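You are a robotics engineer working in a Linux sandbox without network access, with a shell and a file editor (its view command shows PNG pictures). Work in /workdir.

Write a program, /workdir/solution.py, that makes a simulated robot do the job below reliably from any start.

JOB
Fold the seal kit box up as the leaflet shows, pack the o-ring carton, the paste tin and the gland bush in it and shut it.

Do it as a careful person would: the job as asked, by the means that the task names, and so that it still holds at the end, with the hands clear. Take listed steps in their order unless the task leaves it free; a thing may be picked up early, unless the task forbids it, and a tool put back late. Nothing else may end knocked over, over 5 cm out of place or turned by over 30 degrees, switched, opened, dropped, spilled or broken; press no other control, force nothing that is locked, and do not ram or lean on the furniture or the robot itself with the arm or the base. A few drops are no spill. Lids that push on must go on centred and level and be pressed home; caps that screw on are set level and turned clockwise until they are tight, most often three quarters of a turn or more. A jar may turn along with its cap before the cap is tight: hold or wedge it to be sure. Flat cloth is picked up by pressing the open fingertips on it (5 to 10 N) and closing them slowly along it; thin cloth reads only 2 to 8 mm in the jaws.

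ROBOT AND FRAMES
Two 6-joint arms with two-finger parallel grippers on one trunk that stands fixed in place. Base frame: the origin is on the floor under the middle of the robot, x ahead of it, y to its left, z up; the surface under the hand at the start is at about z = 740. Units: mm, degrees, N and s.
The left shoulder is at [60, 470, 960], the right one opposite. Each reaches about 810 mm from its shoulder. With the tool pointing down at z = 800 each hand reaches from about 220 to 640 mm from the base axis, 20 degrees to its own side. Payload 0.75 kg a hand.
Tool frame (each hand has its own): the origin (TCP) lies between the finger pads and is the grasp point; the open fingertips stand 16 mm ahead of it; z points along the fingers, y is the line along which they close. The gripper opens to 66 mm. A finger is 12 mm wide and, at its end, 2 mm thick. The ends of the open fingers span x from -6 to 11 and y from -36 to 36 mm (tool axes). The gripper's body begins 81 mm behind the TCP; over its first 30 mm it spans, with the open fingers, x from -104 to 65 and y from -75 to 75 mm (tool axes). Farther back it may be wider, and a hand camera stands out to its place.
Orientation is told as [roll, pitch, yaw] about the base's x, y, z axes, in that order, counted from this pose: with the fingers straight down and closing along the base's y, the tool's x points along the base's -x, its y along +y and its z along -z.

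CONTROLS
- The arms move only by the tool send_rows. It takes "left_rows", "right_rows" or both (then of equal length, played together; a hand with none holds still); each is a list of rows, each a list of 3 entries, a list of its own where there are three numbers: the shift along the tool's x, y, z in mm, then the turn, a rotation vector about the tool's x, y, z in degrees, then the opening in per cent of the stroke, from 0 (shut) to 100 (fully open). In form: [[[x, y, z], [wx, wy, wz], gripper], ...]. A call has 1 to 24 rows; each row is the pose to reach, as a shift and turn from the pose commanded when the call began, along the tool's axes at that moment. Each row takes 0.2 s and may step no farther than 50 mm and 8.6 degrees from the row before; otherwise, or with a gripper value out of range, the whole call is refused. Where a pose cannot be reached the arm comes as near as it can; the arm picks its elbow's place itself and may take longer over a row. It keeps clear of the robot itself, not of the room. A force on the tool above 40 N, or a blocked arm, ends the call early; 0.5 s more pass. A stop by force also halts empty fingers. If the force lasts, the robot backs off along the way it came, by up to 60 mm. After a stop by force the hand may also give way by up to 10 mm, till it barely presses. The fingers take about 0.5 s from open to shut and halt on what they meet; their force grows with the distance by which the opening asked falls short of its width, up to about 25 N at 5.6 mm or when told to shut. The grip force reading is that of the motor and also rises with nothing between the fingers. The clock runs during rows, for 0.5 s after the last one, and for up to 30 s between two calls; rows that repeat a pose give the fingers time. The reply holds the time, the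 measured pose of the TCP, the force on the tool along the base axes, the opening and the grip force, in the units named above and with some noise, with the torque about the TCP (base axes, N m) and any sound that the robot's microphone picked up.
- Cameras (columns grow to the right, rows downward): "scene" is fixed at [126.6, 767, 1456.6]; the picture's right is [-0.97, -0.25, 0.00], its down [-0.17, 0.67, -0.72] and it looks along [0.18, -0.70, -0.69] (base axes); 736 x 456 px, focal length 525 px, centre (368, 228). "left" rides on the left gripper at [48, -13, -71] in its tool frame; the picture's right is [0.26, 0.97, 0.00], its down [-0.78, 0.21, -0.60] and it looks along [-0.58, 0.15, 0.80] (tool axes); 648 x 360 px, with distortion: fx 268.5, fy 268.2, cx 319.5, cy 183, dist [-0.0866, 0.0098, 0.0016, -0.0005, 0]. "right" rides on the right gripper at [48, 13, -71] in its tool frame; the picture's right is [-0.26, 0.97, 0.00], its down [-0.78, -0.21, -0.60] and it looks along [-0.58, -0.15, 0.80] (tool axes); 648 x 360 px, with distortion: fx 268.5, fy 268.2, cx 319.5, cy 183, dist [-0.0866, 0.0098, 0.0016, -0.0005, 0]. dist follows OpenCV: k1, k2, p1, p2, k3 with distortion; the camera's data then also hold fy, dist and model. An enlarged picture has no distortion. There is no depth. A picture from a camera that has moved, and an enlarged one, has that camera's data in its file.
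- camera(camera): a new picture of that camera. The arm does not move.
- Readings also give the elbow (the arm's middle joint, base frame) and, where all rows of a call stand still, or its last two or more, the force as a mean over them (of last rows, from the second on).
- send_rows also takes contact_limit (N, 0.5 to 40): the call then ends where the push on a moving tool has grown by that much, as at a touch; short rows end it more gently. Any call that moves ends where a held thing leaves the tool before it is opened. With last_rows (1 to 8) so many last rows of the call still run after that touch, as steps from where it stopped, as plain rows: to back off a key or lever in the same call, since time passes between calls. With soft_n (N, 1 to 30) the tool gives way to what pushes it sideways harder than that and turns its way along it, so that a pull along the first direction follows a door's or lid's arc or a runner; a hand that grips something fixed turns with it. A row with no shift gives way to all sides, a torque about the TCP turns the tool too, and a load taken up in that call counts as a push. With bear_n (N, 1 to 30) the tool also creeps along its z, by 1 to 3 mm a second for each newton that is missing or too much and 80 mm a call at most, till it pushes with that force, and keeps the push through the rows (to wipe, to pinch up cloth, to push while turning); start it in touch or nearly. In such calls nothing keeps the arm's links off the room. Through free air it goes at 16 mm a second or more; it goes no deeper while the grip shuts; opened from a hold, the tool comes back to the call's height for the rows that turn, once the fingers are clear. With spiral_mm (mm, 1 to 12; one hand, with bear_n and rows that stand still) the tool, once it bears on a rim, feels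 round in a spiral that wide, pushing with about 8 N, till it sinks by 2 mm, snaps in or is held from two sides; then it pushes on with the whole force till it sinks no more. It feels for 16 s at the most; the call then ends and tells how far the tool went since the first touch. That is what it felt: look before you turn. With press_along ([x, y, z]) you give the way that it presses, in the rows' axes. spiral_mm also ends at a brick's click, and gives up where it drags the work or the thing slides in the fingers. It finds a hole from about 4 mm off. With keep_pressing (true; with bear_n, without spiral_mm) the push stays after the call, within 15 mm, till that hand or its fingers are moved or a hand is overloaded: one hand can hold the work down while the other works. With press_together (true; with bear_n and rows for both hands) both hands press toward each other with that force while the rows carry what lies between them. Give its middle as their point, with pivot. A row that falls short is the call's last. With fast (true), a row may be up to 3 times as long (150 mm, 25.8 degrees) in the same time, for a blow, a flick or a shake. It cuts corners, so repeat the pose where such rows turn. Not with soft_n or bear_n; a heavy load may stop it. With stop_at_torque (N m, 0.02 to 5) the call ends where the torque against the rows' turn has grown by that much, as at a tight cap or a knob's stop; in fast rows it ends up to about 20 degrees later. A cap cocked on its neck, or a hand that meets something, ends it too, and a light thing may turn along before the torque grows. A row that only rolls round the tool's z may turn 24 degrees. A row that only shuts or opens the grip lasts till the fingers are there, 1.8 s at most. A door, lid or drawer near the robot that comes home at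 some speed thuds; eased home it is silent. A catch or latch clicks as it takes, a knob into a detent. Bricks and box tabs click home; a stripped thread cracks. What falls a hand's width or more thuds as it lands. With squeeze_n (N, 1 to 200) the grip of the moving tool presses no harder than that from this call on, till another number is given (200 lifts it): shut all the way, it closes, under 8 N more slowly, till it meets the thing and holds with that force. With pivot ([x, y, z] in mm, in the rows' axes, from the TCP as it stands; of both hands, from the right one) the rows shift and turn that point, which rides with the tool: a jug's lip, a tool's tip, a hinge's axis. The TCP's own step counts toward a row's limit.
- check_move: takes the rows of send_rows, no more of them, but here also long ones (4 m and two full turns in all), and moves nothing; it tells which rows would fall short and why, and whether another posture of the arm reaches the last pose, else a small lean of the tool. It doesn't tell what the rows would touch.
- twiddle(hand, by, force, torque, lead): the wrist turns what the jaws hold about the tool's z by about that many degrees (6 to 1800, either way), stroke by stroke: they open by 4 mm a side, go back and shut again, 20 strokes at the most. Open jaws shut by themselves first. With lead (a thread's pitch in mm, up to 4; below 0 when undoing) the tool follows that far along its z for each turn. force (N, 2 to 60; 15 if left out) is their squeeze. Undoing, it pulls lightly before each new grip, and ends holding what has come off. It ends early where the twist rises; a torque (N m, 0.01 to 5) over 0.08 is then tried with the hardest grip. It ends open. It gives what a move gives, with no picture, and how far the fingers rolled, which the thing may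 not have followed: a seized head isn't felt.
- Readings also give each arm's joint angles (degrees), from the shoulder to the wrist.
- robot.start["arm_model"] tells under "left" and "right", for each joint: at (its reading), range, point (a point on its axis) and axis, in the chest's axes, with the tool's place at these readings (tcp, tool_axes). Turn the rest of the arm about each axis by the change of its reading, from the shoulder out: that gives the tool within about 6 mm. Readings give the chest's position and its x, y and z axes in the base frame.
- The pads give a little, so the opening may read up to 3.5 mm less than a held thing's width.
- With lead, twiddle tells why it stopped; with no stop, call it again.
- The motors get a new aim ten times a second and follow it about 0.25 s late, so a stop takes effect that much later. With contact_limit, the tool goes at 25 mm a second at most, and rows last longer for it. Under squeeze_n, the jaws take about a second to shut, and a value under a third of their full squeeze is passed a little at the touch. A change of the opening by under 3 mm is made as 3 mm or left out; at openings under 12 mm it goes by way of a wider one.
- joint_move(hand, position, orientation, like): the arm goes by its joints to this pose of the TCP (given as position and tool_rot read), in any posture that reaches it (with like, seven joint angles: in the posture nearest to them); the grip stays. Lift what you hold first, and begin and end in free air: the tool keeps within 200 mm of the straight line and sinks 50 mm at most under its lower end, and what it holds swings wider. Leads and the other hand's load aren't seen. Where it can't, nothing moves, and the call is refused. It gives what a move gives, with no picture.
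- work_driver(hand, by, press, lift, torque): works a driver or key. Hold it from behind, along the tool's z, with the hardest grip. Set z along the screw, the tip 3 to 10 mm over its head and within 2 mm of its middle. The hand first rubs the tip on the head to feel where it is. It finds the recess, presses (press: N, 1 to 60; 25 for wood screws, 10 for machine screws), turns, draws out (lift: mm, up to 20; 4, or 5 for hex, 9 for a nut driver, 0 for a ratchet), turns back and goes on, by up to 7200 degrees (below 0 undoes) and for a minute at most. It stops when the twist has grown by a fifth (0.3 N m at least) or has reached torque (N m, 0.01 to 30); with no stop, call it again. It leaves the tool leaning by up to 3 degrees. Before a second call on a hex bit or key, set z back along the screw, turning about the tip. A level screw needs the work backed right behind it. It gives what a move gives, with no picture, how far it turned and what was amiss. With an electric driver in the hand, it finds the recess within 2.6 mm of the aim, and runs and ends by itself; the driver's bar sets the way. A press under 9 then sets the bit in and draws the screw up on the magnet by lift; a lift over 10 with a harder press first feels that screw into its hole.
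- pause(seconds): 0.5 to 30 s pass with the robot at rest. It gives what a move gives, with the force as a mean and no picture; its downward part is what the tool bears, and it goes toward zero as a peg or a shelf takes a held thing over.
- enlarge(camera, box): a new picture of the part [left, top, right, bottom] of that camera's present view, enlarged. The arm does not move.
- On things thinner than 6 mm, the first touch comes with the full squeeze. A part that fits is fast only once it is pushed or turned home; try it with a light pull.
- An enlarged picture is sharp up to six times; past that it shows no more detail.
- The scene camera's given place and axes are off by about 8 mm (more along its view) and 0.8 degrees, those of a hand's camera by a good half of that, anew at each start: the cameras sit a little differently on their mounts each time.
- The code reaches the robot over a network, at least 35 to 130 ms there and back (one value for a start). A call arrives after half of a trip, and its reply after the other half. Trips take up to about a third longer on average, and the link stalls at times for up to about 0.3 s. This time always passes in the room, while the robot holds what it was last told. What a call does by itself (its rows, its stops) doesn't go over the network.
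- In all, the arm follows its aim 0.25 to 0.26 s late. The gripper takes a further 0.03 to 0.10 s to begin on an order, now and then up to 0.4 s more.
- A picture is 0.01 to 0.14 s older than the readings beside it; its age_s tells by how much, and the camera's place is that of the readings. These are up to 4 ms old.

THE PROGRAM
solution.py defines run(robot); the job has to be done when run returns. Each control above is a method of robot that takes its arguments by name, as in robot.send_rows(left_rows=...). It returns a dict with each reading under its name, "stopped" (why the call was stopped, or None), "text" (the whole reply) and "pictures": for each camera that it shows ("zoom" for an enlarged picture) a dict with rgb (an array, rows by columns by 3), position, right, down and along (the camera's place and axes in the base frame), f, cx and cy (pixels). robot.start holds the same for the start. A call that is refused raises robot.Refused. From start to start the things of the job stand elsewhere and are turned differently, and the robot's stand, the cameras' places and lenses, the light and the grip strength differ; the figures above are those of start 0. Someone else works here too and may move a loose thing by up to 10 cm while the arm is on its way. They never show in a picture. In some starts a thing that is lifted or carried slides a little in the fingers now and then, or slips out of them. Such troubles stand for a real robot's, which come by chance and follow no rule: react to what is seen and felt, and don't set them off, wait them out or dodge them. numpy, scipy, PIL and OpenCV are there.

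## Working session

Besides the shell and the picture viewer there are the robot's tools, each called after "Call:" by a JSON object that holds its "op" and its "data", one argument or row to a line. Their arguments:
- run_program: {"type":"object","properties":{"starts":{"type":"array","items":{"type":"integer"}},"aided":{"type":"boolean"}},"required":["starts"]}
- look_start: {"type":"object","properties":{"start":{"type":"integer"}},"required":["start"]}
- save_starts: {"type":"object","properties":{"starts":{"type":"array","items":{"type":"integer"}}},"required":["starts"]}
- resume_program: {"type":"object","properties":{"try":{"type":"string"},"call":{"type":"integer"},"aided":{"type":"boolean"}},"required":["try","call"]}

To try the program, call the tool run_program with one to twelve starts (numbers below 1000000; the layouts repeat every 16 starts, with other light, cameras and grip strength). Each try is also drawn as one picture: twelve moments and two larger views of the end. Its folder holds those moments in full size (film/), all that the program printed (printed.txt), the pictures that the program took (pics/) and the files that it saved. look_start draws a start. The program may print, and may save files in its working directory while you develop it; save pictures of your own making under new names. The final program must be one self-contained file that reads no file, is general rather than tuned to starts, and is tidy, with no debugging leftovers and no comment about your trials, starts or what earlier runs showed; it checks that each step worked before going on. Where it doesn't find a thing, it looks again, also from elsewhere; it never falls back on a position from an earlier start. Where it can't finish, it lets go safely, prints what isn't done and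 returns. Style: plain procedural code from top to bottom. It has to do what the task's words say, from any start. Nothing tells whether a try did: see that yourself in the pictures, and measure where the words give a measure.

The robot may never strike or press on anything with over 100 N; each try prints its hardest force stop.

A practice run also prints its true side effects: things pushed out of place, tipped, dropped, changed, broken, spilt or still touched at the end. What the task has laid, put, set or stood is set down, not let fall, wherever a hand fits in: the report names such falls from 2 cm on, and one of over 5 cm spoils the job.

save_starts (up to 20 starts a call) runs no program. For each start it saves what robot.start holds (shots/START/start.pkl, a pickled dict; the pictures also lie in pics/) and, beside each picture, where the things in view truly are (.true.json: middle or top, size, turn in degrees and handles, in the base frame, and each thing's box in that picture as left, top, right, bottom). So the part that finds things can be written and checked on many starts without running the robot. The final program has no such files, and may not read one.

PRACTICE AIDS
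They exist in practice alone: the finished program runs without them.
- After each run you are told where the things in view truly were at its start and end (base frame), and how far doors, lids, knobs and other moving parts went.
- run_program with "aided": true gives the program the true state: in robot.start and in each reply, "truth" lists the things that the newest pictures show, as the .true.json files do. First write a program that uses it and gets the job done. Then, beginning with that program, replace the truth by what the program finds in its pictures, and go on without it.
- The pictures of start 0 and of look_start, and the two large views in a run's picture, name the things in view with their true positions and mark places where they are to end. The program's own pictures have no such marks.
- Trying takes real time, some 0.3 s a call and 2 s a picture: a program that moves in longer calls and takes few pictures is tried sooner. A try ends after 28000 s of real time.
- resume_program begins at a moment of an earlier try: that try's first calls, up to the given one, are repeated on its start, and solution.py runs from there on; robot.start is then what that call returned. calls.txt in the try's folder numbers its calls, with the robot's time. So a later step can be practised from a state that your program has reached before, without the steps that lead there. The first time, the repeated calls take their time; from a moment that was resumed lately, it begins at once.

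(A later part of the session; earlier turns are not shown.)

```bash
cd /workdir && cat dev/d_see.py
```

```text
# ---------------------------------------------------------------- pictures

def take_picture(h, points=None):
    """A picture from a hand's camera; with points, the part of it that shows them, enlarged."""
    if points is None:
        return as_view(h, S["robot"].camera(camera=h)["pictures"][h])
    lens = S[h]["lens"]
    pixels = project(lens, camera_pose({"hand": h, "q": S[h]["q"]}), points)
    size = np.array(lens["size"])
    half = size * np.clip(((np.ptp(pixels, axis=0) + 16) / size).max(), 0.3, 0.7) / 2
    middle = np.clip((pixels.min(0) + pixels.max(0)) / 2, half, size - half)
    return as_view(h, S["robot"].enlarge(camera=h, box=[int(v) for v in (*(middle - half), *(middle + half))])["pictures"]["zoom"])


def given_pose(picture):
    U, _, Vt = np.linalg.svd(np.column_stack([picture["right"], picture["down"], picture["along"]]))
    return pose(picture["position"], U @ Vt)


def as_view(h, picture):
    """A picture with the posture in which it was taken, and with the part of it that the fingers leave free."""
    view = dict(picture, hand=h, q=ik(h, S[h]["base"] @ given_pose(picture) @ inv(S[h]["seat"])))
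    hidden = np.zeros(view["rgb"].shape[:2], np.uint8)
    for finger in fingers(S[h]["width"]):
        outline = project(view, delta(S[h]["mount"]) @ S[h]["seat"], finger[2]).clip(-9999, 9999)
        cv2.fillConvexPoly(hidden, cv2.convexHull(outline.astype(np.int32)), 1)
    view["free"] = hidden == 0
    return view


def camera_pose(view):
    arm = S[view["hand"]]
    return fk(view["hand"], view["q"] + arm["offset"]) @ delta(arm["mount"]) @ arm["seat"]


def project(view, camera, points):
    """Pixels at which a camera with the view's lens sees points."""
    P = tf(inv(camera), points)
    x, y = (P[..., i] / np.maximum(P[..., 2], 1.0) for i in (0, 1))
    k1, k2, p1, p2 = view.get("dist", np.zeros(4))[:4]
    r2 = np.minimum(x * x + y * y, 4)
    g = 1 + k1 * r2 + k2 * r2 * r2
    return np.stack([view["f"] * (x * g + 2 * p1 * x * y + p2 * (r2 + 2 * x * x)) + view["cx"] - 0.5,
                     view.get("fy", view["f"]) * (y * g + 2 * p2 * x * y + p1 * (r2 + 2 * y * y)) + view["cy"] - 0.5], -1)


def sample(image, pixels):
    """An image's values at pixels; zero outside it."""
    flat = pixels.reshape(-1, pixels.shape[-2], 2).astype(np.float32)
    return cv2.remap(image.astype(np.float32), flat, None, cv2.INTER_LINEAR).reshape(pixels.shape[:-1] + image.shape[2:])


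def balanced(view):
    """The picture's colours with the bench made a neutral grey of 1."""
    rgb = cv2.GaussianBlur(view["rgb"].astype(np.float32), (0, 0), 0.7) + 4
    pixels = rgb[view["free"]][::7]
    grey = pixels[pixels[:, 2] > 0.72 * pixels[:, 0]]
    return rgb / np.median(grey if len(grey) > 200 else pixels, 0)


def brownness(view):
    """Near 1 on card, near 0 on the bench."""
    rgb = balanced(view)
    warm = (rgb[..., 0] - rgb[..., 2]) / (rgb[..., 0] + 0.1)
    return np.clip(warm / 0.35, 0, 1)


def viewing_pose(h, point, distance, R):
    """Tool pose at which the free part of the hand's picture shows a point."""
    seat = S[h]["seat"]
    return pose(point - R @ tf(seat, distance * unit([0, -0.28, 1])), R)


def view_from(h, point, distance, ways):
    """Take a hand to the first free one of some poses from which its camera sees a point."""
    for swing, tilt, roll in ways:
        qs = postures(h, [viewing_pose(h, point, distance, lean(homeward(h, point) + swing, tilt, roll))], 66, surroundings(h))
        if qs:
            go(h, qs[0], 100)
            return True
    return False


# ---------------------------------------------------------------- the flat blank, and the arms' errors

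def rim_points(step):
    """Points along the panels' outlines: the panel, the point, the outward normal, and how far off the next panel lies."""
    found = []
    outlines = {k: np.array(p[3], np.float32) for k, p in PANELS.items()}
    slots = [("floor", np.array([(u, -78.5), (u, -74), (u + 36.8, -74), (u + 36.8, -78.5)])) for u in (-66, 29.2)]
    for i, (key, outline) in enumerate([*outlines.items(), *slots]):
        for a, b in zip(outline, np.roll(outline, -1, 0)):
            n = int(np.linalg.norm(b - a) / step)
            out = unit([b[1] - a[1], a[0] - b[0]])
            for p in a + (b - a) * (np.arange(n)[:, None] + 0.5) / max(n, 1):
                off = [d for d in (0.6, 2, 4, 6) if any(cv2.pointPolygonTest(o, (p + d * out).tolist(), False) > 0 for o in outlines.values())]
                found.append((key, [*p, CARD], [*out, 0], min(off, default=99) if i < len(PANELS) else 99))
    return [np.array(column) for column in zip(*found)]


RIM = rim_points(4.0)
AHEAD = pose([0, 0, 200])
REACHES = (30, 20, 12, 8, 5, 3, 3)      # pixels within which an edge is sought, round by round


def match_box(view, box, angles, within, turn):
    """The box's rough pose near a given one: where its outline best covers the brown in a picture laid flat on the bench."""
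    cell, half, camera = 6.0, 62 + within // 6, camera_pose(view)
    ticks, middle, eye = cell * np.arange(-half, half + 1), np.r_[box[:2, 3], TABLE], camera[:3, 3]
    ground = middle + np.dstack([*np.meshgrid(ticks, ticks), np.zeros((len(ticks),) * 2)])
    brown = sample((brownness(view) - 0.45) * view["free"], project(view, camera, ground))
    best = []
    for yaw in range(-turn, turn + 1, 3):
        poses, shape = panel_poses(pose(box[:3, 3], rz(yaw) @ box[:3, :3]), angles), np.zeros((125, 125), np.float32)
        for key, panel in PANELS.items():
            rays = tf(poses[key], np.insert(panel[3], 2, 0, 1)) - eye
            corners = eye + rays * (TABLE - eye[2]) / np.minimum(rays[:, 2:], -20) - middle
            cv2.fillPoly(shape, [np.round((corners[:, :2] / cell + 62) * 8).astype(np.int32)], 1, shift=3)
        _, score, _, at = cv2.minMaxLoc(cv2.matchTemplate(brown, 2 * shape - cv2.dilate(shape, np.ones((9, 9))), cv2.TM_CCORR))
        best.append((score, pose([*ticks[np.array(at) + 62], 0]) @ poses[None]))
    return max(best, key=lambda b: b[0])[1]


def past_platform(view, points):
    """Which points the camera sees clear of the robot's platform."""
    eye = camera_pose(view)[:3, 3]
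    share = np.clip((840 - points[:, 2]) / (eye[2] - points[:, 2]), 0, 1)
    return points[:, 0] + share * (eye[0] - points[:, 0]) > 185


def fit_blank(view, blank, reaches=REACHES):
    """From the flat blank's outline: the share of it that fits, the pose of a point ahead of the camera, and that pose's weight."""
    start, x = inv(blank) @ camera_pose(view) @ AHEAD, np.zeros(6)
    usable = (RIM[3] > 6) & past_platform(view, tf(blank, RIM[1])) & (tf(blank, RIM[1])[:, 0] > (240 if reaches[0] > 10 else 200))
    points, normals = RIM[1][usable], RIM[2][usable]
    points = points - np.outer(((tf(start, -AHEAD[:3, 3]) - points) * normals).sum(1) > 0, UP) * CARD / 2
    warm = np.maximum(balanced(view) @ [1, 0, -1], 0)

    def pixels(x, points):
        return project(view, start @ delta(x) @ inv(AHEAD), points)

    for reach in reaches:
        p = pixels(x, points)
        n = (pixels(x, points + np.cross(UP, normals)) - p) @ [[0, 1], [-1, 0]]
        n /= np.linalg.norm(n, axis=1)[:, None] + 1e-9
        shifts = np.arange(-reach - 1, reach + 1.1, 0.5)
        lines = p[:, None] + n[:, None] * shifts[:, None]
        profile, free = sample(warm, lines), sample(view["free"], lines) > 0.99
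        drop = (profile[:, :-4] - profile[:, 4:]) * free[:, :-4] * free[:, 4:] / (profile.max(1)[:, None] + 0.12)
        shift, strength = best_shift(drop, shifts[2:-2] - 0.15, reach)
        seen = free[:, len(shifts) // 2]
        good = seen & (strength > 0.12)
        targets = (p + n * shift[:, None])[good]
        x, weight, miss = refine(lambda y: ((pixels(y, points[good]) - targets) * n[good]).sum(1) * 3 / reach, x, np.repeat([20.0, 6.0], 3), 0.6)
    return (np.abs(miss) < 1).sum() / max(seen.sum(), 60), start @ delta(x), weight


def best_shift(strengths, shifts, reach):
    """For each line across an edge: where it is strongest, near ones preferred, and how strong."""
    j = (strengths * np.exp(-0.5 * (shifts / reach) ** 2)).argmax(1).clip(1, len(shifts) - 2)
    a, b, c = (strengths[np.arange(len(j)), j + k] for k in (-1, 0, 1))
    return shifts[j] + (shifts[1] - shifts[0]) * np.clip(0.5 * (a - c) / np.minimum(a - 2 * b + c, -1e-6), -1, 1), b


def refine(misses, x, spread, scatter, rounds=3):
    """Least squares that pays little heed to misses beyond the scatter; x is taken to lie within its spread of zero."""
    for _ in range(rounds):
        miss = misses(x)
        J = np.column_stack([(misses(x + e) - miss) / 0.01 for e in 0.01 * np.eye(len(x))])
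        w = 1 / (1 + (miss / scatter) ** 2)
        weight = J.T @ (J * w[:, None]) + np.diag(spread ** -2.0)
        x = x - np.linalg.solve(weight, J.T @ (miss * w) + x / spread ** 2)
    return x, weight, misses(x)


def set_errors(h, errors):
    """Take an arm's joint readings, its camera's mount and its own mount to be off by so much."""
    arm, shoulder = S[h], pose([60, -470 * SIDE[h], 960])
    base = shoulder @ delta(np.r_[errors[12:], 0]) @ inv(shoulder)
    arm.update(aim=arm["aim"] + errors[:6] - arm["offset"], told=base @ inv(arm["base"]) @ arm["told"],
               offset=errors[:6], mount=errors[6:12], base=base)


def solve_errors(fits):
    """Find the arms' errors and the blank's pose that explain the pictures best; tell how many pictures of each hand agree."""
    blank = S["box"]
    roots = [np.linalg.cholesky(np.linalg.inv(np.linalg.inv(w) + np.diag(np.repeat([0.3, 0.06], 3) ** 2))).T for _, _, w in fits]

    def misses(x):
        set_errors("left", x[:17])
        set_errors("right", x[17:34])
        S["box"] = blank @ pose([*x[34:36], 0], rz(x[36]))
        errors = [inv(S["box"] @ seen) @ camera_pose(view) @ AHEAD for view, seen, _ in fits]
        return np.concatenate([root @ np.r_[E[:3, 3], vr(E[:3, :3])] for root, E in zip(roots, errors)])

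    x, spread = np.zeros(37), np.r_[np.tile(np.repeat([3.0, 6.0, 0.5, 2.0, 0.25], [6, 3, 3, 3, 2]), 2), 100, 100, 30]
    for scatter in (100, 10, 2):
        x, _, miss = refine(misses, x, spread, scatter, 2)
    worst = np.abs(miss).reshape(-1, 6).max(1)
    note("errors", x.round(2), worst.round(1))
    return min(sum(w < 6 and view["hand"] == h for (view, _, _), w in zip(fits, worst)) for h in HANDS)


def varied_postures(h, count):
    """Postures, as unlike each other as can be, from which a hand's camera sees the blank."""
    rng, things, found = np.random.default_rng(1), surroundings(h), []
    for _ in range(900):
        point = tf(S["box"], rng.uniform([20, -120, 0], [100, 150 if h == "left" else -30, 0]))
        R = lean(homeward(h, point) + rng.uniform(-120, 120), rng.uniform(0, 45), rng.uniform(-150, 150))
        T = viewing_pose(h, point, rng.uniform(230, 320), R)
        if len(found) < 80 and unit(tf(T, S[h]["seat"][:3, 3]) - point)[2] > 0.68:
            found += [q for q in postures(h, [T], 66, things) or [] if joint_room(h, q) > 8 and abs(q[3]) < 100]
    chosen = found[:1]
    for _ in range(min(count, len(found)) - 1):
        chosen.append(max(found, key=lambda q: min(np.linalg.norm((q - c) * [2, 2, 2, 1, 1.5, 0.7]) for c in chosen)))
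    return sorted(chosen, key=lambda q: q[5])


def calibrate(views):
    for first in (0, 2, 4):
        fits = []
        for view in [as_view(view["hand"], view) for view in views]:
            guesses = [S["box"], match_box(view, S["box"], S["angles"], 48, 9)] if first == 0 else [S["box"]]
            share, seen, weight = max((fit_blank(view, guess, REACHES[first:]) for guess in guesses), key=lambda fit: fit[0])
            fits += [(view, seen, weight)] if share > 0.6 else []
        agreed = solve_errors(fits) if fits else 0
    return agreed >= 6


def find_blank():
    """Find the flat blank, and learn from many views of it where the hands and their cameras truly are."""
    for spot in ((380, 130), (330, 250), (420, 20), (300, 100)):
        park("right")
        view_from("left", np.r_[spot, TABLE], 380, [(0, -10, 0), (0, 0, 0), (0, 10, 0)])
        views = [take_picture("left")]
        share, seen, _ = fit_blank(views[0], match_box(views[0], S["box"], S["angles"], 210, 60))
        if share < 0.6:
            continue
        T = camera_pose(views[0]) @ AHEAD @ inv(seen)
        S["box"] = pose([*T[:2, 3], TABLE], rz(yaw_of(T)))
        for h in HANDS:
            park(OTHER[h])
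            for q in varied_postures(h, 9):
                go(h, q, 100)
                views.append(take_picture(h))
        if calibrate(views):
            return
    raise Failed("the flat box was not found")


# ---------------------------------------------------------------- the things on the bench

def ramp(value, low, high):
    return np.clip((value - low) / (high - low), 0, 1)


def shade(name, view):
    """How much each pixel has the colour of a thing."""
    rgb = balanced(view)
    green, blue = rgb[..., 1] / rgb[..., 0], rgb[..., 2] / rgb[..., 0]
    if name == "o-ring carton":
        return ramp(blue, 1.1, 1.45)
    if name == "paste tin":
        return ramp(green - blue, 0.22, 0.42) * ramp(green, 0.72, 0.82)
    if name == "gland bush":
        return ramp(green, 0.86, 0.74) * ramp(green - blue, 0.06, 0.16)
    if name == "oil tank":
        return np.maximum(ramp(green, 0.65, 0.5), shade("paste tin", view) / 2)
    return ramp(rgb[..., 2], 1.1, 1.55)


def upright_rim(size, wall, square=False):
    """Points round the top of a can or a carton, the outward normals there, and how far its wall goes down."""
    if square:
        normals = np.repeat([[1, 0, 0], [0, 1, 0], [-1, 0, 0], [0, -1, 0]], 6, 0)
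        flat = normals + np.cross(UP, normals) * np.tile(np.linspace(-0.85, 0.85, 6), 4)[:, None]
    else:
        flat = normals = np.array([rz(a)[:, 0] for a in range(0, 360, 15)])
    return flat * size / 2 + UP * size[2], normals, wall


def leaflet_rim():
    foot = [([0, y, 0], -UP) for y in np.linspace(-200, 200, 14)]
    sides = [([0, s * 214, z], [0, s, 0]) for s in (1, -1) for z in np.linspace(15, 170, 6)]
    return *(np.array(column) @ ry(30).T for column in zip(*foot, *sides)), 0


# For each thing: its rim, the yaws to try, the first step of the search and the area in which it stands.
LOOKS = {"o-ring carton": (upright_rim(ITEMS["o-ring carton"], 20, True), range(0, 180, 20), 6, (190, -380, 740, 120)),
         "paste tin": (upright_rim(ITEMS["paste tin"], 7), (0,), 5, (190, -380, 740, 120)),
         "gland bush": (upright_rim(ITEMS["gland bush"], 20), (0,), 4, (190, -380, 740, 120)),
         "oil tank": (upright_rim((56, 56, 89), 89), (0,), 6, (380, -480, 660, -130)),
         "leaflet": (leaflet_rim(), range(-30, 31, 4), 14, (440, -120, 760, 380))}


def seek(name, views, area=None, foot=TABLE, barred=()):
    """Where in an area a thing's outline best parts its colour from the rest, and how clearly, from 0 to 1."""
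    (points, normals, wall), yaws, step, usual = LOOKS[name]
    area = usual if area is None else area
    images = [np.dstack([shade(name, view), view["free"]]) for view in views]
    xs, ys = np.arange(area[0], area[2], step), np.arange(area[1], area[3], step)
    turn = yaws[1] - yaws[0] if len(yaws) > 1 else 0
    for margin in (0.75 * step, 0.5 * step, 0.35 * step):
        places, best = np.stack(np.meshgrid(xs, ys, [foot]), -1).reshape(-1, 1, 3), []
        allowed = np.ones(len(places), bool)
        for frames, halves, _ in barred:
            local = places[:, 0] @ frames[:, :3, :3].transpose(0, 2, 1) + frames[:, None, :3, 3]
            allowed &= ((np.abs(local) - halves[:, None])[..., :2].max(2) > 12).all(0)
        for yaw in yaws:
            P, N, total, weight = places + points @ rz(yaw).T, normals @ rz(yaw).T, 0, 0
            for view, image in zip(views, images):
                camera = camera_pose(view)
                rim = P - wall * UP * (((camera[:3, 3] - P) * N).sum(2, keepdims=True) > 0)
                inside, outside = (sample(image, project(view, camera, rim + s * margin * N)) for s in (-1, 1))
                seen = inside[..., 1] * outside[..., 1]
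                total, weight = total + (seen * (inside - outside)[..., 0]).sum(1), weight + seen.sum(1)
            scores = allowed * total / (weight + 8)
            best.append((scores.max(), yaw, places[scores.argmax(), 0]))
        score, yaw, place = max(best, key=lambda b: b[0])
        step, turn = step / 2.5, turn / 2.5
        xs, ys = (place[i] + step * np.arange(-4, 5) for i in (0, 1))
        yaws = np.unique(yaw + turn * np.arange(-3, 4))
    return pose(place, rz(yaw)), score


def survey(h, spot, distance=360):
    park(OTHER[h])
    ways = [(swing, tilt, 0) for tilt in (0, 10, 20, 30, 40) for swing in (0, 30, -30)]
    return [take_picture(h)] if view_from(h, np.r_[spot, TABLE], distance, ways) else []


def fixture_shapes(leaflet, tank):
    """The leaflet's stand, and the board with the jack's parts, each with a margin."""
    sheet = join(block([0, -214, 0], [10, 214, 307], leaflet @ pose(NONE, ry(30)), 45), block([0, -214, 0], [200, 214, 3], leaflet, 100))
    jack = join(block([-220, -350, -29], [44, 47, 8], tank, 60), block([-30, -118, 0], [30, 28, 89], tank), block([-92, -2, 0], [-68, 22, 126], tank))
    return [(sheet, 10), (jack, 8)]


def find_things():
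    """Find the leaflet and the jack's parts, which are not to be touched, and the three things to pack."""
    views = []
    for more in ((("right", (590, -190)), ("right", (440, -180)), ("right", (290, -150)), ("left", (540, -40)), ("left", (600, 250))),
                 (("left", (330, -90)), ("left", (640, 60)), ("right", (480, -330)), ("right", (350, -40)))):
        views += [view for h, spot in more for view in survey(h, spot)]
        leaflet, a = seek("leaflet", views)
        tank, b = seek("oil tank", views, foot=TABLE + 29)
        shapes = fixture_shapes(leaflet, tank)
        found = {name: seek(name, views, barred=box_shape() + ([shapes[1][0]] if b > 0.3 else [])) for name in ITEMS}
        note("things", leaflet[:2, 3], yaw_of(leaflet), a, tank[:2, 3], b, [(T[:2, 3], round(yaw_of(T)), round(c, 2)) for T, c in found.values()])
        if min(a, b, *(score for _, score in found.values())) > 0.3:
            break
    S["fixtures"] = [shape if score > 0.3 else unseen for shape, score, unseen in zip(shapes, (a, b), UNSEEN_FIXTURES)]
    S["left end"] = box_shape()[0][2][:, 1].max()
    S["items"] = {name: T for name, (T, score) in found.items() if score > 0.3}
```

```bash
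cd /workdir && for r in runs/064_*; do echo "== $r"; grep -E "caught|stroke:|^look|TROUBLE|drag to" $r/notes.txt | cut -c1-210 | head -40; done | head -150
```

```text
== runs/064_start100
caught 51.4 of 54.5  box [292.0, 115.0, 741.0] 14.0 t0 hand [-0.3  0.4  0.6] [ 3.1  1.1 -0.5]
far left (1, 0) stroke: width 47.4 True far=46.8 box [290.0, 115.0, 741.0] 14.0 t0
look 1 far call 67 t None clear 0.84 box [294.8 116.5 740. ] 14.3 tilt -0.0 far=19 || OFF 1.0 0.1 -0.4 
look 2 far call 97 t None clear 0.81 box [295.3 116.2 740. ] 14.3 tilt -0.0 far=88 farF=-20 farB=-20 || OFF -0.5 -0.1 -0.5 
drag to [380. 200.] 3 by far left
look 3 far call 107 t None clear 0.79 box [378.1 199.1 740. ] 3.2 tilt -0.0 far=86 farF=-21 farB=-20 || OFF 0.3 -1.0 -0.7 
caught 45.8 of 54.5 nearF=0.6 near=0.7 farB=-20.0 farF=-19.7 far=87.1 box [376.0, 196.0, 741.0] 3.0 t0 hand [-0.3 -0.4  0. ] [ 2.5  0.3 -0.6]
near left (1, 0) stroke: width 38.5 False farB=-20.0 farF=-19.7 far=87.1 box [380.0, 195.0, 742.0] 3.0 t0
caught 38.1 of 54.5 farB=-20.0 farF=-19.7 far=87.1 box [379.0, 194.0, 741.0] 3.0 t0 hand [0.6 0.7 0.4] [ 4.   0.5 -0.9]
near left (1, 0) stroke: width 38.5 False farB=-20.0 farF=-19.7 far=87.1 box [381.0, 194.0, 742.0] 3.0 t0
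look 4 near call 125 t None clear 0.80 box [384.6 194.9 740. ] 3.2 tilt -0.0 near=2 far=86 farF=-21 farB=-20 || OFF 0.6 -0.8 -0.6 
caught 41.2 of 54.5 farB=-20.0 farF=-19.7 far=87.1 box [379.0, 193.0, 742.0] 3.0 t0 hand [0.7 1.5 0.4] [12.5  0.1 -1.1]
near left (1, 0) stroke: width 38.1 False farB=-20.0 farF=-19.7 far=87.1 box [390.0, 194.0, 741.0] 4.0 t0
caught 37.5 of 54.5 nearF=0.6 farB=-20.0 farF=-19.7 far=87.1 box [392.0, 192.0, 742.0] 4.0 t0 hand [0.9 1.4 0.7] [ 9.3  1.4 -1.1]
near left (1, 0) stroke: width 38.4 False nearF=0.6 farB=-20.0 farF=-19.7 far=87.1 box [404.0, 193.0, 741.0] 5.0 t0
look 5 near call 153 t None clear 0.79 box [410.8 193.1 740. ] 4.6 tilt -0.0 near=2 far=86 farF=-19 farB=-20 || OFF 0.8 -1.1 -0.6 
caught 39.1 of 54.5 nearF=0.6 farB=-20.0 far=87.1 box [406.0, 191.0, 742.0] 5.0 t0 hand [1.  2.6 0.8] [13.2  3.7 -1. ]
near left (1, 0) stroke: width 37.6 False nearF=0.6 farB=-20.0 far=87.1 box [414.0, 194.0, 741.0] 4.0 t0
caught 38.9 of 54.5 farB=-18.6 far=87.1 box [416.0, 192.0, 742.0] 4.0 t0 hand [1.1 2.5 0.8] [13.   2.6 -0.8]
near left (1, 0) stroke: width 37.0 False farB=-13.8 far=87.1 box [421.0, 193.0, 741.0] 4.0 t0
look 6 near call 177 t None clear 0.77 box [425.1 193.8 740. ] 3.2 tilt -0.0 near=2 far=85 farF=-10 farB=-15 || OFF 0.5 -1.4 -0.6 
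caught 37.6 of 54.5 farB=-15.1 far=87.0 box [420.0, 192.0, 742.0] 3.0 t0 hand [0.8 1.8 0.4] [ 9.8  1.  -1. ]
near left (1, 0) stroke: width 37.9 False farB=-12.4 far=87.0 box [427.0, 193.0, 741.0] 4.0 t0
caught 37.4 of 54.5 farB=-15.1 far=87.0 box [424.0, 191.0, 742.0] 4.0 t0 hand [0.8 1.9 0.6] [ 7.4  1.5 -1.1]
near left (1, 0) stroke: width 37.9 False farB=-12.0 far=87.0 box [430.0, 192.0, 741.0] 5.0 t0
look 7 near call 196 t None clear 0.75 box [433.3 192.5 740. ] 4.2 tilt -0.0 near=2 far=85 farF=-2 farB=-14 || OFF 0.3 -1.6 -0.6 
caught 38.7 of 54.5 farB=-15.2 far=87.0 box [427.0, 190.0, 742.0] 4.0 t0 hand [0.7 1.9 0.7] [ 9.9 -0.2 -1.2]
near left (1, 0) stroke: width 37.8 False farB=-13.0 far=87.0 box [433.0, 190.0, 741.0] 5.0 t0
caught 39.3 of 54.5 nearB=0.6 farB=-15.2 far=87.0 box [432.0, 188.0, 742.0] 4.0 t0 hand [1.1 2.6 0.8] [13.1  2.  -1.3]
near left (1, 0) stroke: width 37.2 False nearB=0.6 farB=-13.0 far=87.0 box [437.0, 190.0, 742.0] 5.0 t0
look 8 near call 217 t None clear 0.76 box [442.4 189.9 740. ] 4.3 tilt -0.0 near=2 far=85 farB=-14 || OFF 0.4 -1.7 -0.6 
caught 39.4 of 54.5 nearB=0.9 farB=-15.2 far=87.0 box [435.0, 188.0, 742.0] 4.0 t0 hand [0.5 1.8 0.7] [10.6  1.5 -0.9]
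near left (1, 0) stroke: width 40.0 False nearB=0.9 farB=-13.6 far=87.0 box [441.0, 188.0, 741.0] 5.0 t0
caught 39.4 of 54.5 nearB=0.9 farB=-14.5 far=87.0 box [441.0, 187.0, 741.0] 4.0 t0 hand [1.1 2.4 0.8] [14.2  0.9 -1.2]
near left (1, 0) stroke: width 36.9 False nearB=0.9 farB=-13.6 far=87.0 box [443.0, 188.0, 742.0] 5.0 t0
look 9 near call 238 t None clear 0.76 box [449.7 188.  740. ] 4.3 tilt -0.0 near=2 far=85 farF=2 farB=-15 || OFF 0.6 -1.6 -0.6 
caught 39.1 of 54.5 nearB=0.9 farB=-15.2 far=87.0 box [443.0, 185.0, 742.0] 4.0 t0 hand [0.4 1.6 0.6] [ 9.6  0.5 -1. ]
near left (1, 0) stroke: width 37.4 False nearB=0.9 farB=-14.3 far=87.0 box [448.0, 186.0, 742.0] 5.0 t0
caught 39.3 of 54.5 nearB=0.9 farB=-15.1 far=87.0 box [450.0, 185.0, 742.0] 5.0 t0 hand [1.  2.4 0.9] [14.3  0.6 -1.2]
near left (1, 0) stroke: width 36.8 False nearB=0.9 farB=-14.5 far=87.0 box [452.0, 185.0, 742.0] 5.0 t0
== runs/064_start103
caught 54.9 of 54.5  box [372.0, 236.0, 741.0] -4.0 t0 hand [-0.6  0.1  0.3] [ 1.7  1.4 -2.4]
far left (1, 0) stroke: width 37.1 False  box [368.0, 236.0, 741.0] -3.0 t0
caught 45.8 of 54.5  box [368.0, 236.0, 741.0] -2.0 t0 hand [-0.1  0.3 -0.1] [ 2.1  2.3 -2.6]
far left (1, 0) stroke: width 37.4 False  box [363.0, 237.0, 741.0] -3.0 t0
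look 1 far call 73 t None clear 0.85 box [360.1 236.5 740. ] -3.0 tilt -0.0  || OFF -0.5 0.1 -0.3 
caught 52.1 of 54.5 far=0.9 box [364.0, 236.0, 741.0] -2.0 t0 hand [-0.8 -0.1  0.2] [ 3.6  0.5 -2.2]
far left (1, 0) stroke: width 37.1 False  box [359.0, 237.0, 741.0] -2.0 t0
caught 49.3 of 54.5 far=0.7 box [362.0, 236.0, 741.0] -2.0 t0 hand [-0.7 -0.1  0.2] [ 3.1 -0.3 -2.6]
far left (1, 0) stroke: width 37.1 False far=3.6 box [357.0, 238.0, 741.0] -1.0 t0
look 2 far call 91 t None clear 0.85 box [354.  238.4 740. ] -1.4 tilt -0.0 far=4 || OFF -0.3 0.2 -0.4 
caught 53.2 of 54.5 far=4.2 box [358.0, 238.0, 741.0] -1.0 t0 hand [-0.5 -0.1  0.1] [ 2.9  2.2 -2.5]
far left (1, 0) stroke: width 47.2 True far=46.7 box [351.0, 239.0, 741.0] 0.0 t0
look 3 far call 101 t None clear 0.85 box [348.2 239.1 740. ] -0.6 tilt -0.0 far=18 || OFF -0.3 0.8 -0.3 
look 4 far call 130 t None clear 0.79 box [344.5 239.9 740. ] -0.2 tilt -0.0 far=84 farF=-9 farB=-8 || OFF -0.3 -0.2 -0.2 
look 5 far call 160 t None clear 0.81 box [340.7 241.5 740. ] -0.0 tilt -0.0 far=91 farF=-35 farB=-35 || OFF -0.5 0.1 -0.3 
drag to [410. 220.] -3 by far left
look 6 far call 171 t None clear 0.80 box [409.3 219.7 740. ] -2.4 tilt -0.0 far=90 farF=-35 farB=-35 || OFF -0.3 -0.5 -0.2 
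caught 48.6 of 54.5 nearF=1.2 near=0.6 farB=-37.2 far=91.3 box [407.0, 221.0, 741.0] -3.0 t0 hand [-0.9 -0.7 -0.5] [ 4.6 -2.6 -2.5]
near left (1, 0) stroke: width 47.9 True nearF=1.2 near=48.1 farB=-37.2 far=91.3 box [407.0, 221.0, 741.0] -3.0 t0
look 7 near call 181 t None clear 0.79 box [407.5 219.5 740. ] -2.6 tilt -0.0 near=19 far=91 farF=-35 farB=-35 || OFF 0.2 -0.7 -0.3 
look 8 near call 213 t None clear 0.80 box [407.3 221.2 740. ] -2.5 tilt -0.0 near=88 far=90 nearF=-14 farF=-35 nearB=-15 farB=-35 || OFF 0.2 -1.0 -0.2 
drag to [370. 230.] 5 by far left
look 9 far call 223 t None clear 0.81 box [369.7 228.6 740. ] 5.3 tilt -0.0 near=88 far=90 nearF=-14 farF=-35 nearB=-15 farB=-35 || OFF 0.3 -0.5 -0.2 
look 10 far back ear call 242 t None clear 0.80 box [369.5 229.2 740. ] 5.4 tilt -0.0 near=87 far=89 nearF=-14 farF=-35 nearB=-16 farB=89 || OFF 0.2 -0.4 -0.0 
look 11 near back ear call 263 t None clear 0.78 box [369.7 228.7 740. ] 5.5 tilt -0.0 near=88 far=89 nearF=-14 farF=-35 nearB=88 farB=89 || OFF 0.2 -1.0 0.1 
look 12 far front ear call 284 t None clear 0.76 box [369.6 228.4 740. ] 5.4 tilt -0.0 near=88 far=88 nearF=-14 farF=89 nearB=88 farB=88 || OFF -0.1 -1.1 -0.1 
look 13 near front ear call 303 t None clear 0.76 box [369.2 228.4 740. ] 5.3 tilt -0.0 near=87 far=88 nearF=88 farF=89 nearB=88 farB=88 || OFF -0.2 -1.2 -0.1 
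caught 50.8 of 54.7 inner=1.0 nearB=87.9 nearF=88.5 near=87.7 farB=88.7 farF=88.2 far=89.1 box [371.0, 226.0, 742.0] 5.0 t0 hand [ 0.5 -0.  -0.3] [ 2.2 -1.3 -2.3]
inner left (-1, 0) stroke: width 41.6 False inner=36.9 nearB=87.9 nearF=88.5 near=87.7 farB=88.7 farF=95.1 far=92.0 top=11.7 box [372.0, 229.0, 742.0] 5.0 t0
look 14 inner call 313 t None clear 0.77 box [370.2 229.2 740. ] 4.3 tilt -0.0 near=87 far=91 nearF=87 farF=88 nearB=89 farB=89 inner=7 || OFF -0.2 0.5 -0.3 inner:7/13
caught 48.6 of 54.7 inner=13.4 nearB=87.9 nearF=88.4 near=87.7 farB=88.7 farF=88.2 far=91.9 box [372.0, 226.0, 742.0] 5.0 t0 hand [ 0.4  0.3 -0.2] [ 2.4 -3.5 -2.3]
inner left (-1, 0) stroke: width 38.1 False front=0.7 inner=51.8 nearB=87.9 nearF=88.4 near=87.7 farB=88.7 farF=89.3 far=92.0 top=10.8 box [372.0, 227.0, 742.0] 4.0 t0
look 15 inner call 323 t None clear 0.76 box [370.7 227.5 740. ] 4.2 tilt -0.0 near=87 far=91 nearF=87 farF=89 nearB=89 farB=89 inner=20 || OFF -0.1 0.1 -0.2 
drag to [370.7 227.5] -2 by far left
look 16 far call 334 t None clear 0.76 box [366.6 224.1 740. ] -1.0 tilt -0.0 near=87 far=90 nearF=87 farF=88 nearB=89 farB=89 inner=19 || OFF 0.1 -0.3 -0.3 
look 17 front call 349 t None clear 0.74 box [366.4 224.9 740. ] -0.9 tilt -0.0 near=87 far=90 nearF=89 farF=88 nearB=89 farB=89 front=51 inner=22 || OFF 0.5 0.1 -0.3 
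drag to [330. 140.] 14 by far left
look 18 far call 359 t None clear 0.74 box [328.1 139.8 740. ] 13.4 tilt -0.0 near=88 far=88 nearF=88 farF=89 nearB=89 farB=89 front=52 inner=22 || OFF -0.8 0.2 -0.4 
look 19 inner call 396 t None clear 0.72 box [328.4 141.3 740. ] 14.0 tilt -0.0 near=90 far=90 nearF=90 farF=90 nearB=87 farB=88 front=90 top=90 inner=90 || OFF -1.3 -0.3 -0.2 top:90/80 inner:90/99
look 20 inner call 414 t None clear 0.73 box [328.7 141.6 740. ] 14.0 tilt -0.0 near=90 far=90 nearF=90 farF=90 nearB=87 farB=88 front=90 top=90 inner=90 || OFF -0.9 -0.2 -0.3 
== runs/064_start105
caught 51.4 of 54.5 near=0.8 box [430.0, 154.0, 741.0] -6.0 t0 hand [-1.1 -0.7 -0.3] [ 3.5 -1.9 -0.5]
near left (1, 0) stroke: width 47.2 True near=47.4 box [431.0, 153.0, 741.0] -6.0 t0
look 1 near call 66 t None clear 0.88 box [437.3 149.8 740. ] -6.1 tilt -0.0 near=18 || OFF -0.0 0.5 0.2 
look 2 near call 95 t None clear 0.89 box [436.5 152.5 740. ] -5.8 tilt -0.0 near=87 nearF=-12 nearB=-13 || OFF -0.2 -0.0 0.3 
drag to [385. 210.] 11 by near left
look 3 near call 106 t None clear 0.87 box [383.9 210.3 740. ] 10.9 tilt -0.0 near=85 nearF=-12 nearB=-13 || OFF -0.5 0.3 0.2 
caught 54.2 of 54.5 nearB=-12.5 near=86.0 farB=0.7 far=1.5 box [382.0, 214.0, 741.0] 11.0 t0 hand [-0.5 -0.   0.2] [ 1.8  1.1 -1.4]
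far left (1, 0) stroke: width 37.2 False nearB=-12.5 near=86.0 farB=0.7 far=4.2 box [379.0, 213.0, 741.0] 12.0 t0
caught 53.0 of 54.5 nearB=-12.5 near=86.0 farB=0.7 far=5.1 box [381.0, 213.0, 741.0] 12.0 t0 hand [-0.7 -0.2  0.1] [ 1.2  0.9 -1.4]
far left (1, 0) stroke: width 47.0 True nearB=-12.5 near=86.0 farB=0.7 far=50.8 box [379.0, 213.0, 741.0] 12.0 t0
look 4 far call 123 t None clear 0.87 box [382.4 210.5 740. ] 12.1 tilt -0.0 near=86 far=21 nearF=-12 nearB=-13 || OFF -1.0 0.6 0.1 
look 5 far call 154 t None clear 0.83 box [382. 209. 740.] 12.2 tilt -0.0 near=86 far=89 nearF=-11 farF=-21 nearB=-14 farB=-21 || OFF -0.6 -0.2 0.2 
drag to [370. 210.] 5 by far left
look 6 far call 164 t None clear 0.84 box [368. 210. 740.] 5.6 tilt -0.0 near=86 far=89 nearF=-11 farF=-21 nearB=-14 farB=-21 || OFF -0.5 0.0 0.1 
look 7 far back ear call 183 t None clear 0.82 box [368.7 210.4 740. ] 5.5 tilt -0.0 near=85 far=88 nearF=-12 farF=-21 nearB=-14 farB=89 || OFF -0.0 0.3 0.1 
look 8 near back ear call 203 t None clear 0.81 box [368.9 209.4 740. ] 5.5 tilt -0.0 near=87 far=88 nearF=-12 farF=-21 nearB=88 farB=89 || OFF -0.2 -0.6 0.3 
look 9 far front ear call 221 t None clear 0.79 box [369.4 209.1 740. ] 5.3 tilt -0.0 near=87 far=87 nearF=-12 farF=89 nearB=88 farB=88 || OFF -0.8 -0.7 0.1 
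look 10 near front ear call 239 t None clear 0.79 box [369.3 209.1 740. ] 5.3 tilt -0.0 near=87 far=87 nearF=92 farF=89 nearB=88 farB=88 || OFF -0.3 -0.8 0.3 nearF:92/88
caught 50.8 of 54.7 inner=0.8 nearB=88.2 nearF=88.3 near=87.2 farB=88.8 farF=87.9 far=87.6 box [365.0, 209.0, 742.0] 6.0 t0 hand [ 0.5 -0.2 -0.4] [ 1.  -1.2 -1. ]
inner left (-1, 0) stroke: width 39.5 False inner=4.2 nearB=88.1 nearF=88.3 near=87.2 farB=88.7 farF=94.3 far=92.0 box [364.0, 211.0, 742.0] 5.0 t0
look 11 inner call 249 t None clear 0.81 box [369.3 208.2 740. ] 4.7 tilt -0.0 near=87 far=90 nearF=89 farF=89 nearB=89 farB=89 || OFF -0.4 0.0 0.0 inner:0/4
caught 49.8 of 54.7 inner=4.8 nearB=88.1 nearF=88.3 near=87.1 farB=88.7 farF=88.1 far=90.8 box [364.0, 208.0, 742.0] 5.0 t0 hand [ 0.5  0.1 -0.2] [ 1.4 -1.5 -1.1]
inner left (-1, 0) stroke: width 40.8 False inner=41.8 nearB=88.1 nearF=88.3 near=87.1 farB=88.7 farF=95.0 far=92.0 top=11.0 box [365.0, 209.0, 742.0] 4.0 t0
look 12 inner call 260 t None clear 0.80 box [369.9 207.4 740. ] 4.3 tilt -0.0 near=87 far=89 nearF=88 farF=88 nearB=89 farB=89 inner=17 || OFF -0.4 0.2 0.2 
look 13 front call 274 t None clear 0.78 box [369.7 209.3 740. ] 4.2 tilt -0.0 near=87 far=88 nearF=89 farF=89 nearB=89 farB=89 front=51 inner=19 || OFF -0.3 0.6 -0.1 
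drag to [390.  80.] 26 by far left
look 14 far call 285 t None clear 0.78 box [390.3  82.3 740. ] 25.9 tilt -0.0 near=88 far=86 nearF=88 farF=89 nearB=90 farB=90 front=52 inner=19 || OFF -0.9 1.4 -0.1 
look 15 inner call 323 t None clear 0.77 box [390.7  82.4 740. ] 26.0 tilt -0.0 near=90 far=90 nearF=90 farF=90 nearB=88 farB=88 front=90 top=90 inner=90 || OFF -1.1 0.7 0.0 top:90/80 inner:90/99
look 16 inner call 339 t None clear 0.77 box [391.3  82.2 740. ] 26.0 tilt -0.0 near=90 far=90 nearF=90 farF=90 nearB=88 farB=88 front=90 top=90 inner=90 || OFF -0.7 0.0 0.1 
drag to [420.  70.] 3 by far left
look 17 far call 349 t None clear 0.77 box [420.7  68.2 740. ] 3.2 tilt -0.0 near=90 far=90 nearF=90 farF=90 nearB=88 farB=88 front=90 top=90 inner=90 || OFF -0.6 -0.6 0.2 
look 18 back call 361 t None clear 0.76 box [417.8  93.4 792.9] 3.9 tilt 40.1 near=90 far=90 nearF=90 farF=90 nearB=87 farB=89 front=90 top=90 inner=90 back=40 || OFF -0.6 -0.1 0.2 top:90/86 inner:90/93
caught 49.9 of 46.5 back=40.1 nearB=87.3 near=89.3 farB=87.8 farF=89.6 farW=1.3 far=89.9 box [415.0, 98.0, 794.0] 4.0 t40 hand [-0.5 -0.  -0. ] [-0.7  2.  -1.8]
far wing left (1, 0) stroke: width 28.9 False back=39.9 nearB=87.3 near=89.3 farB=87.8 farF=89.6 farW=5.6 far=89.9 box [415.0, 98.0, 794.0] 4.0 t40
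caught 49.0 of 46.5 back=36.9 nearB=87.1 near=89.3 farB=87.7 farF=89.6 farW=6.4 far=89.9 box [416.0, 95.0, 790.0] 4.0 t37 hand [-0.3 -0.   0.2] [ 0.7  1.2 -1.8]
far wing left (1, 0) stroke: width 31.1 False back=36.6 nearB=87.1 near=89.3 farB=87.7 farF=89.6 farW=12.3 far=89.9 box [415.0, 94.0, 790.0] 6.0 t37
look 19 far wing call 378 t None clear 0.77 box [419.3  90.5 789.3] 5.3 tilt 36.9 near=90 far=90 nearF=90 farF=90 nearB=87 farB=90 front=90 top=90 inner=90 back=37 farW=14 || OFF -0.4 0.6 -0.1 top:90/86 inner:9
caught 45.4 of 46.5 back=36.5 nearB=87.1 near=89.3 farB=87.7 farF=89.6 farW=12.7 far=89.9 box [415.0, 94.0, 790.0] 6.0 t37 hand [-0.2  0.1  0.2] [-1.   1.  -1.7]
far wing left (1, 0) stroke: width 38.6 True back=36.5 nearB=87.1 near=89.3 farB=87.7 farF=89.6 farW=60.3 far=89.9 box [415.0, 95.0, 790.0] 6.0 t37
look 20 far wing call 389 t None clear 0.77 box [419.   90.4 788.8] 6.0 tilt 36.5 near=90 far=90 nearF=90 farF=90 nearB=87 farB=89 front=90 top=90 inner=90 back=36 farW=28 || OFF -0.6 0.5 0.1 top:90/86 inner:90
== runs/064_start98
caught 52.9 of 54.5  box [369.0, 117.0, 741.0] 32.0 t0 hand [-0.4 -0.2  0.3] [4.1 1.3 0.3]
far left (1, 0) stroke: width 36.1 False far=3.1 box [369.0, 117.0, 741.0] 33.0 t0
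caught 56.6 of 54.5 far=3.3 box [369.0, 118.0, 741.0] 33.0 t0 hand [-0.4 -0.4  0.4] [ 2.1 -0.4  0.3]
far left (1, 0) stroke: width 36.8 False far=7.1 box [366.0, 117.0, 741.0] 33.0 t0
look 1 far call 74 t None clear 0.89 box [367.1 114.7 740. ] 32.8 tilt -0.0 far=8 || OFF 0.9 -0.4 -0.1 
caught 54.3 of 54.5 far=7.2 box [366.0, 116.0, 741.0] 33.0 t0 hand [-0.2 -0.2  0.4] [0.2 0.7 0.2]
far left (1, 0) stroke: width 47.5 True far=53.4 box [364.0, 115.0, 741.0] 33.0 t0
look 2 far call 84 t None clear 0.89 box [365.2 114.  740. ] 32.8 tilt -0.0 far=24 || OFF 0.2 -0.0 -0.1 
look 3 far call 114 t None clear 0.84 box [362.  114.4 740. ] 32.4 tilt -0.0 far=91 farF=-24 farB=-25 || OFF -0.2 -0.2 -0.2 
drag to [395. 200.] 3 by far left
look 4 far call 125 t None clear 0.83 box [392.4 197.8 740. ] 2.9 tilt -0.0 far=89 farF=-25 farB=-25 || OFF 0.7 -0.4 -0.1 
caught 53.3 of 54.5 near=1.1 farB=-24.3 far=89.2 box [389.0, 200.0, 741.0] 3.0 t0 hand [-1.  -1.1 -0.6] [ 0.1 -2.7  0.3]
near left (1, 0) stroke: width 47.6 True near=48.3 farB=-24.3 far=89.2 box [390.0, 200.0, 741.0] 3.0 t0
look 5 near call 138 t None clear 0.84 box [394.4 196.7 740. ] 3.4 tilt -0.0 near=21 far=89 farF=-25 farB=-25 || OFF 0.4 -0.2 -0.2 
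look 6 near call 169 t None clear 0.82 box [391.4 198.1 740. ] 2.9 tilt -0.0 near=92 far=89 nearF=-33 farF=-25 nearB=-12 farB=-25 || OFF 0.6 -0.3 -0.1 nearB:-12/-35
look 7 far back ear call 187 t None clear 0.82 box [390.8 198.8 740. ] 3.1 tilt -0.0 near=92 far=88 nearF=-33 farF=-25 nearB=-3 farB=88 || OFF 0.6 -0.3 -0.2 nearB:-3/-35
look 8 near back ear call 203 t None clear 0.80 box [390.7 199.1 740. ] 3.1 tilt -0.0 near=88 far=88 nearF=-33 farF=-25 farB=88 || OFF 0.5 -0.3 -0.2 nearB:-0/-35
look 9 near back ear call 221 t None clear 0.82 box [389.8 197.6 740. ] 3.1 tilt -0.0 near=88 far=88 nearF=-33 farF=-25 nearB=-34 farB=88 || OFF 0.5 -0.4 -0.2 
look 10 near back ear call 244 t None clear 0.81 box [389.9 196.8 740. ] 3.3 tilt -0.0 near=86 far=88 nearF=-34 farF=-25 nearB=89 farB=87 || OFF 0.6 -1.3 0.1 
look 11 far front ear call 264 t None clear 0.80 box [389.1 197.2 740. ] 3.5 tilt -0.0 near=86 far=87 nearF=-34 farF=90 nearB=88 farB=87 || OFF 0.4 -1.1 -0.1 
look 12 near front ear call 287 t None clear 0.79 box [388.9 197.  740. ] 3.5 tilt -0.0 near=86 far=87 nearF=89 farF=90 nearB=88 farB=87 || OFF 0.3 -1.3 -0.0 
caught 45.5 of 54.7 inner=0.8 nearB=88.9 nearF=88.4 near=86.2 farB=88.0 farF=88.7 far=87.7 box [388.0, 196.0, 742.0] 3.0 t0 hand [ 0.5  0.2 -0.1] [4.6 1.  0.5]
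inner left (-1, 0) stroke: width 41.6 False inner=35.4 nearB=88.9 nearF=88.4 near=86.2 farB=88.0 farF=94.0 far=91.9 top=11.4 box [390.0, 199.0, 742.0] 2.0 t0
look 13 inner call 300 t None clear 0.80 box [391.3 197.4 740. ] 1.9 tilt -0.0 near=86 far=91 nearF=89 farF=89 nearB=88 farB=88 inner=8 || OFF 0.9 -0.7 -0.1 inner:8/12
caught 48.1 of 54.7 inner=13.0 nearB=88.8 nearF=88.4 near=86.2 farB=88.0 farF=88.8 far=91.7 box [390.0, 196.0, 742.0] 2.0 t0 hand [0.4 0.4 0.1] [ 1.9 -0.5  0.4]
inner left (-1, 0) stroke: width 36.5 False inner=57.5 nearB=88.7 nearF=88.3 near=86.2 farB=87.9 farF=92.4 far=92.0 top=6.6 box [390.0, 198.0, 742.0] 1.0 t0
```

```bash
cd /workdir && cat dev/x40.py; cat runs/066_start103/notes.txt | cut -c1-220 | head -60
```

```text
def stroke2(key, slant=-3, press=18, squeeze=12, trace=True, ins=3.5):
    h, K, hold, qs = plan_stroke(key)
    span = FLAPS[key][0] + ins
    wide, loose = span + 7, span - 16
    def row(tilt, width, opening, force, z=CARD + SKIN):
        inside = np.interp(tilt, [10, 25], [ins, 0.5])
        T = jaw(K, [-inside, 0, z], tilt, (hold[0], hold[1] * max(tilt, 0) / 45), -1, width)
        return ik(h, T), opening / 0.66, pad_push(T, np.array([0, 0, -force]), hold, -1, width)
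    def sh(tag):
        H = inv(K) @ here(h); w = S[h]["width"]
        a, b = (tf(H, [4.5, f * hold[0] * w / 2, 16]) for f in (-1, 1))
        note(tag, "w", w, "in", a, "out", b, "tilt", round(np.degrees(np.arctan2(b[2] - a[2], b[0] - a[0])), 1), "F", K[:3, :3].T @ S[h]["force"], tr())
    park(OTHER[h])
    go(h, qs[0], wide / 0.66)
    play({h: [row(slant, wide, wide, 0, z) for z in (22, 13, 13)]})
    settle(h)
    play({h: [row(slant, wide, wide, f, z) for f, z in ((0, 9), (2, 5.3), (8, 5.3), (press, 5.3))]}); sh("down")
    play({h: [row(slant, w, loose, press) for w in np.linspace(wide, span, 5)] + [row(slant, span, loose, press)] * 2}, squeeze_n=squeeze); sh("caught")
    rows = [row(t, np.interp(t, [10, 25], [span, span - 6]), loose, np.interp(t, [15, 35], [press, 10])) for t in np.linspace(slant, 45, 15)[1:]]
    for part in ([rows[i:i + 1] for i in range(6)] + [rows[6:]]) if trace else [rows]:
        play({h: part}); sh("tilt")
    held = max(S[h]["width"], span - 9)
    play({h: [row(45, held + w, held + 9, 6) for w in (0, 2, 6, 9)] + [row(45, held + 9, held + 9, 0, z) for z in (9, 20, 36)]})
    note("after", tr())
def run(robot):
    restore(robot); stroke2("far", -2.5, 22, 17); stroke2("near", -2.5, 22, 17)
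down w 61.9 in [-6.   2.6  2.7] out [55.9  2.5 -0.2] tilt -2.7 F [ 2.9 -0.4 26.2]  box [370.0, 236.0, 741.0] -4.0 t0
caught w 57.4 in [-4.9  2.2  2.6] out [52.5  2.2  0.1] tilt -2.5 F [ 9.4 -2.6 14.8]  box [371.0, 236.0, 741.0] -4.0 t0
tilt w 57.4 in [-4.9  2.1  2.4] out [52.5  2.1  3.3] tilt 0.9 F [ 8.5 -2.2 15. ] far=4.3 box [371.0, 236.0, 741.0] -4.0 t0
tilt w 57.0 in [-4.8  2.3  2.7] out [52.1  2.3  6.7] tilt 4.0 F [ 8.7 -2.2 14.6] far=7.9 box [371.0, 236.0, 741.0] -4.0 t0
tilt w 38.8 in [-1.4  2.5  2.9] out [37.1  2.5  7.6] tilt 7.1 F [ 1.8 -1.3 15.8]  box [369.0, 237.0, 741.0] -4.0 t0
tilt w 38.8 in [-1.5  2.4  3.1] out [36.7  2.4  9.9] tilt 10.1 F [ 2.8 -0.8 16.8]  box [369.0, 237.0, 741.0] -4.0 t0
tilt w 38.5 in [-1.5  2.5  3.2] out [35.9  2.6 12.1] tilt 13.4 F [ 4.3 -1.8 14.4]  box [369.0, 237.0, 741.0] -4.0 t0
tilt w 38.5 in [-1.6  2.5  3.3] out [35.2  2.5 14.4] tilt 16.8 F [ 3.5 -2.6 12.5]  box [369.0, 237.0, 741.0] -4.0 t0
tilt w 38.1 in [-1.5  1.7  4.1] out [25.8  1.6 30.7] tilt 44.1 F [-2.9  1.4 14.6]  box [369.0, 237.0, 741.0] -4.0 t0
after  box [369.0, 237.0, 742.0] -4.0 t0
```

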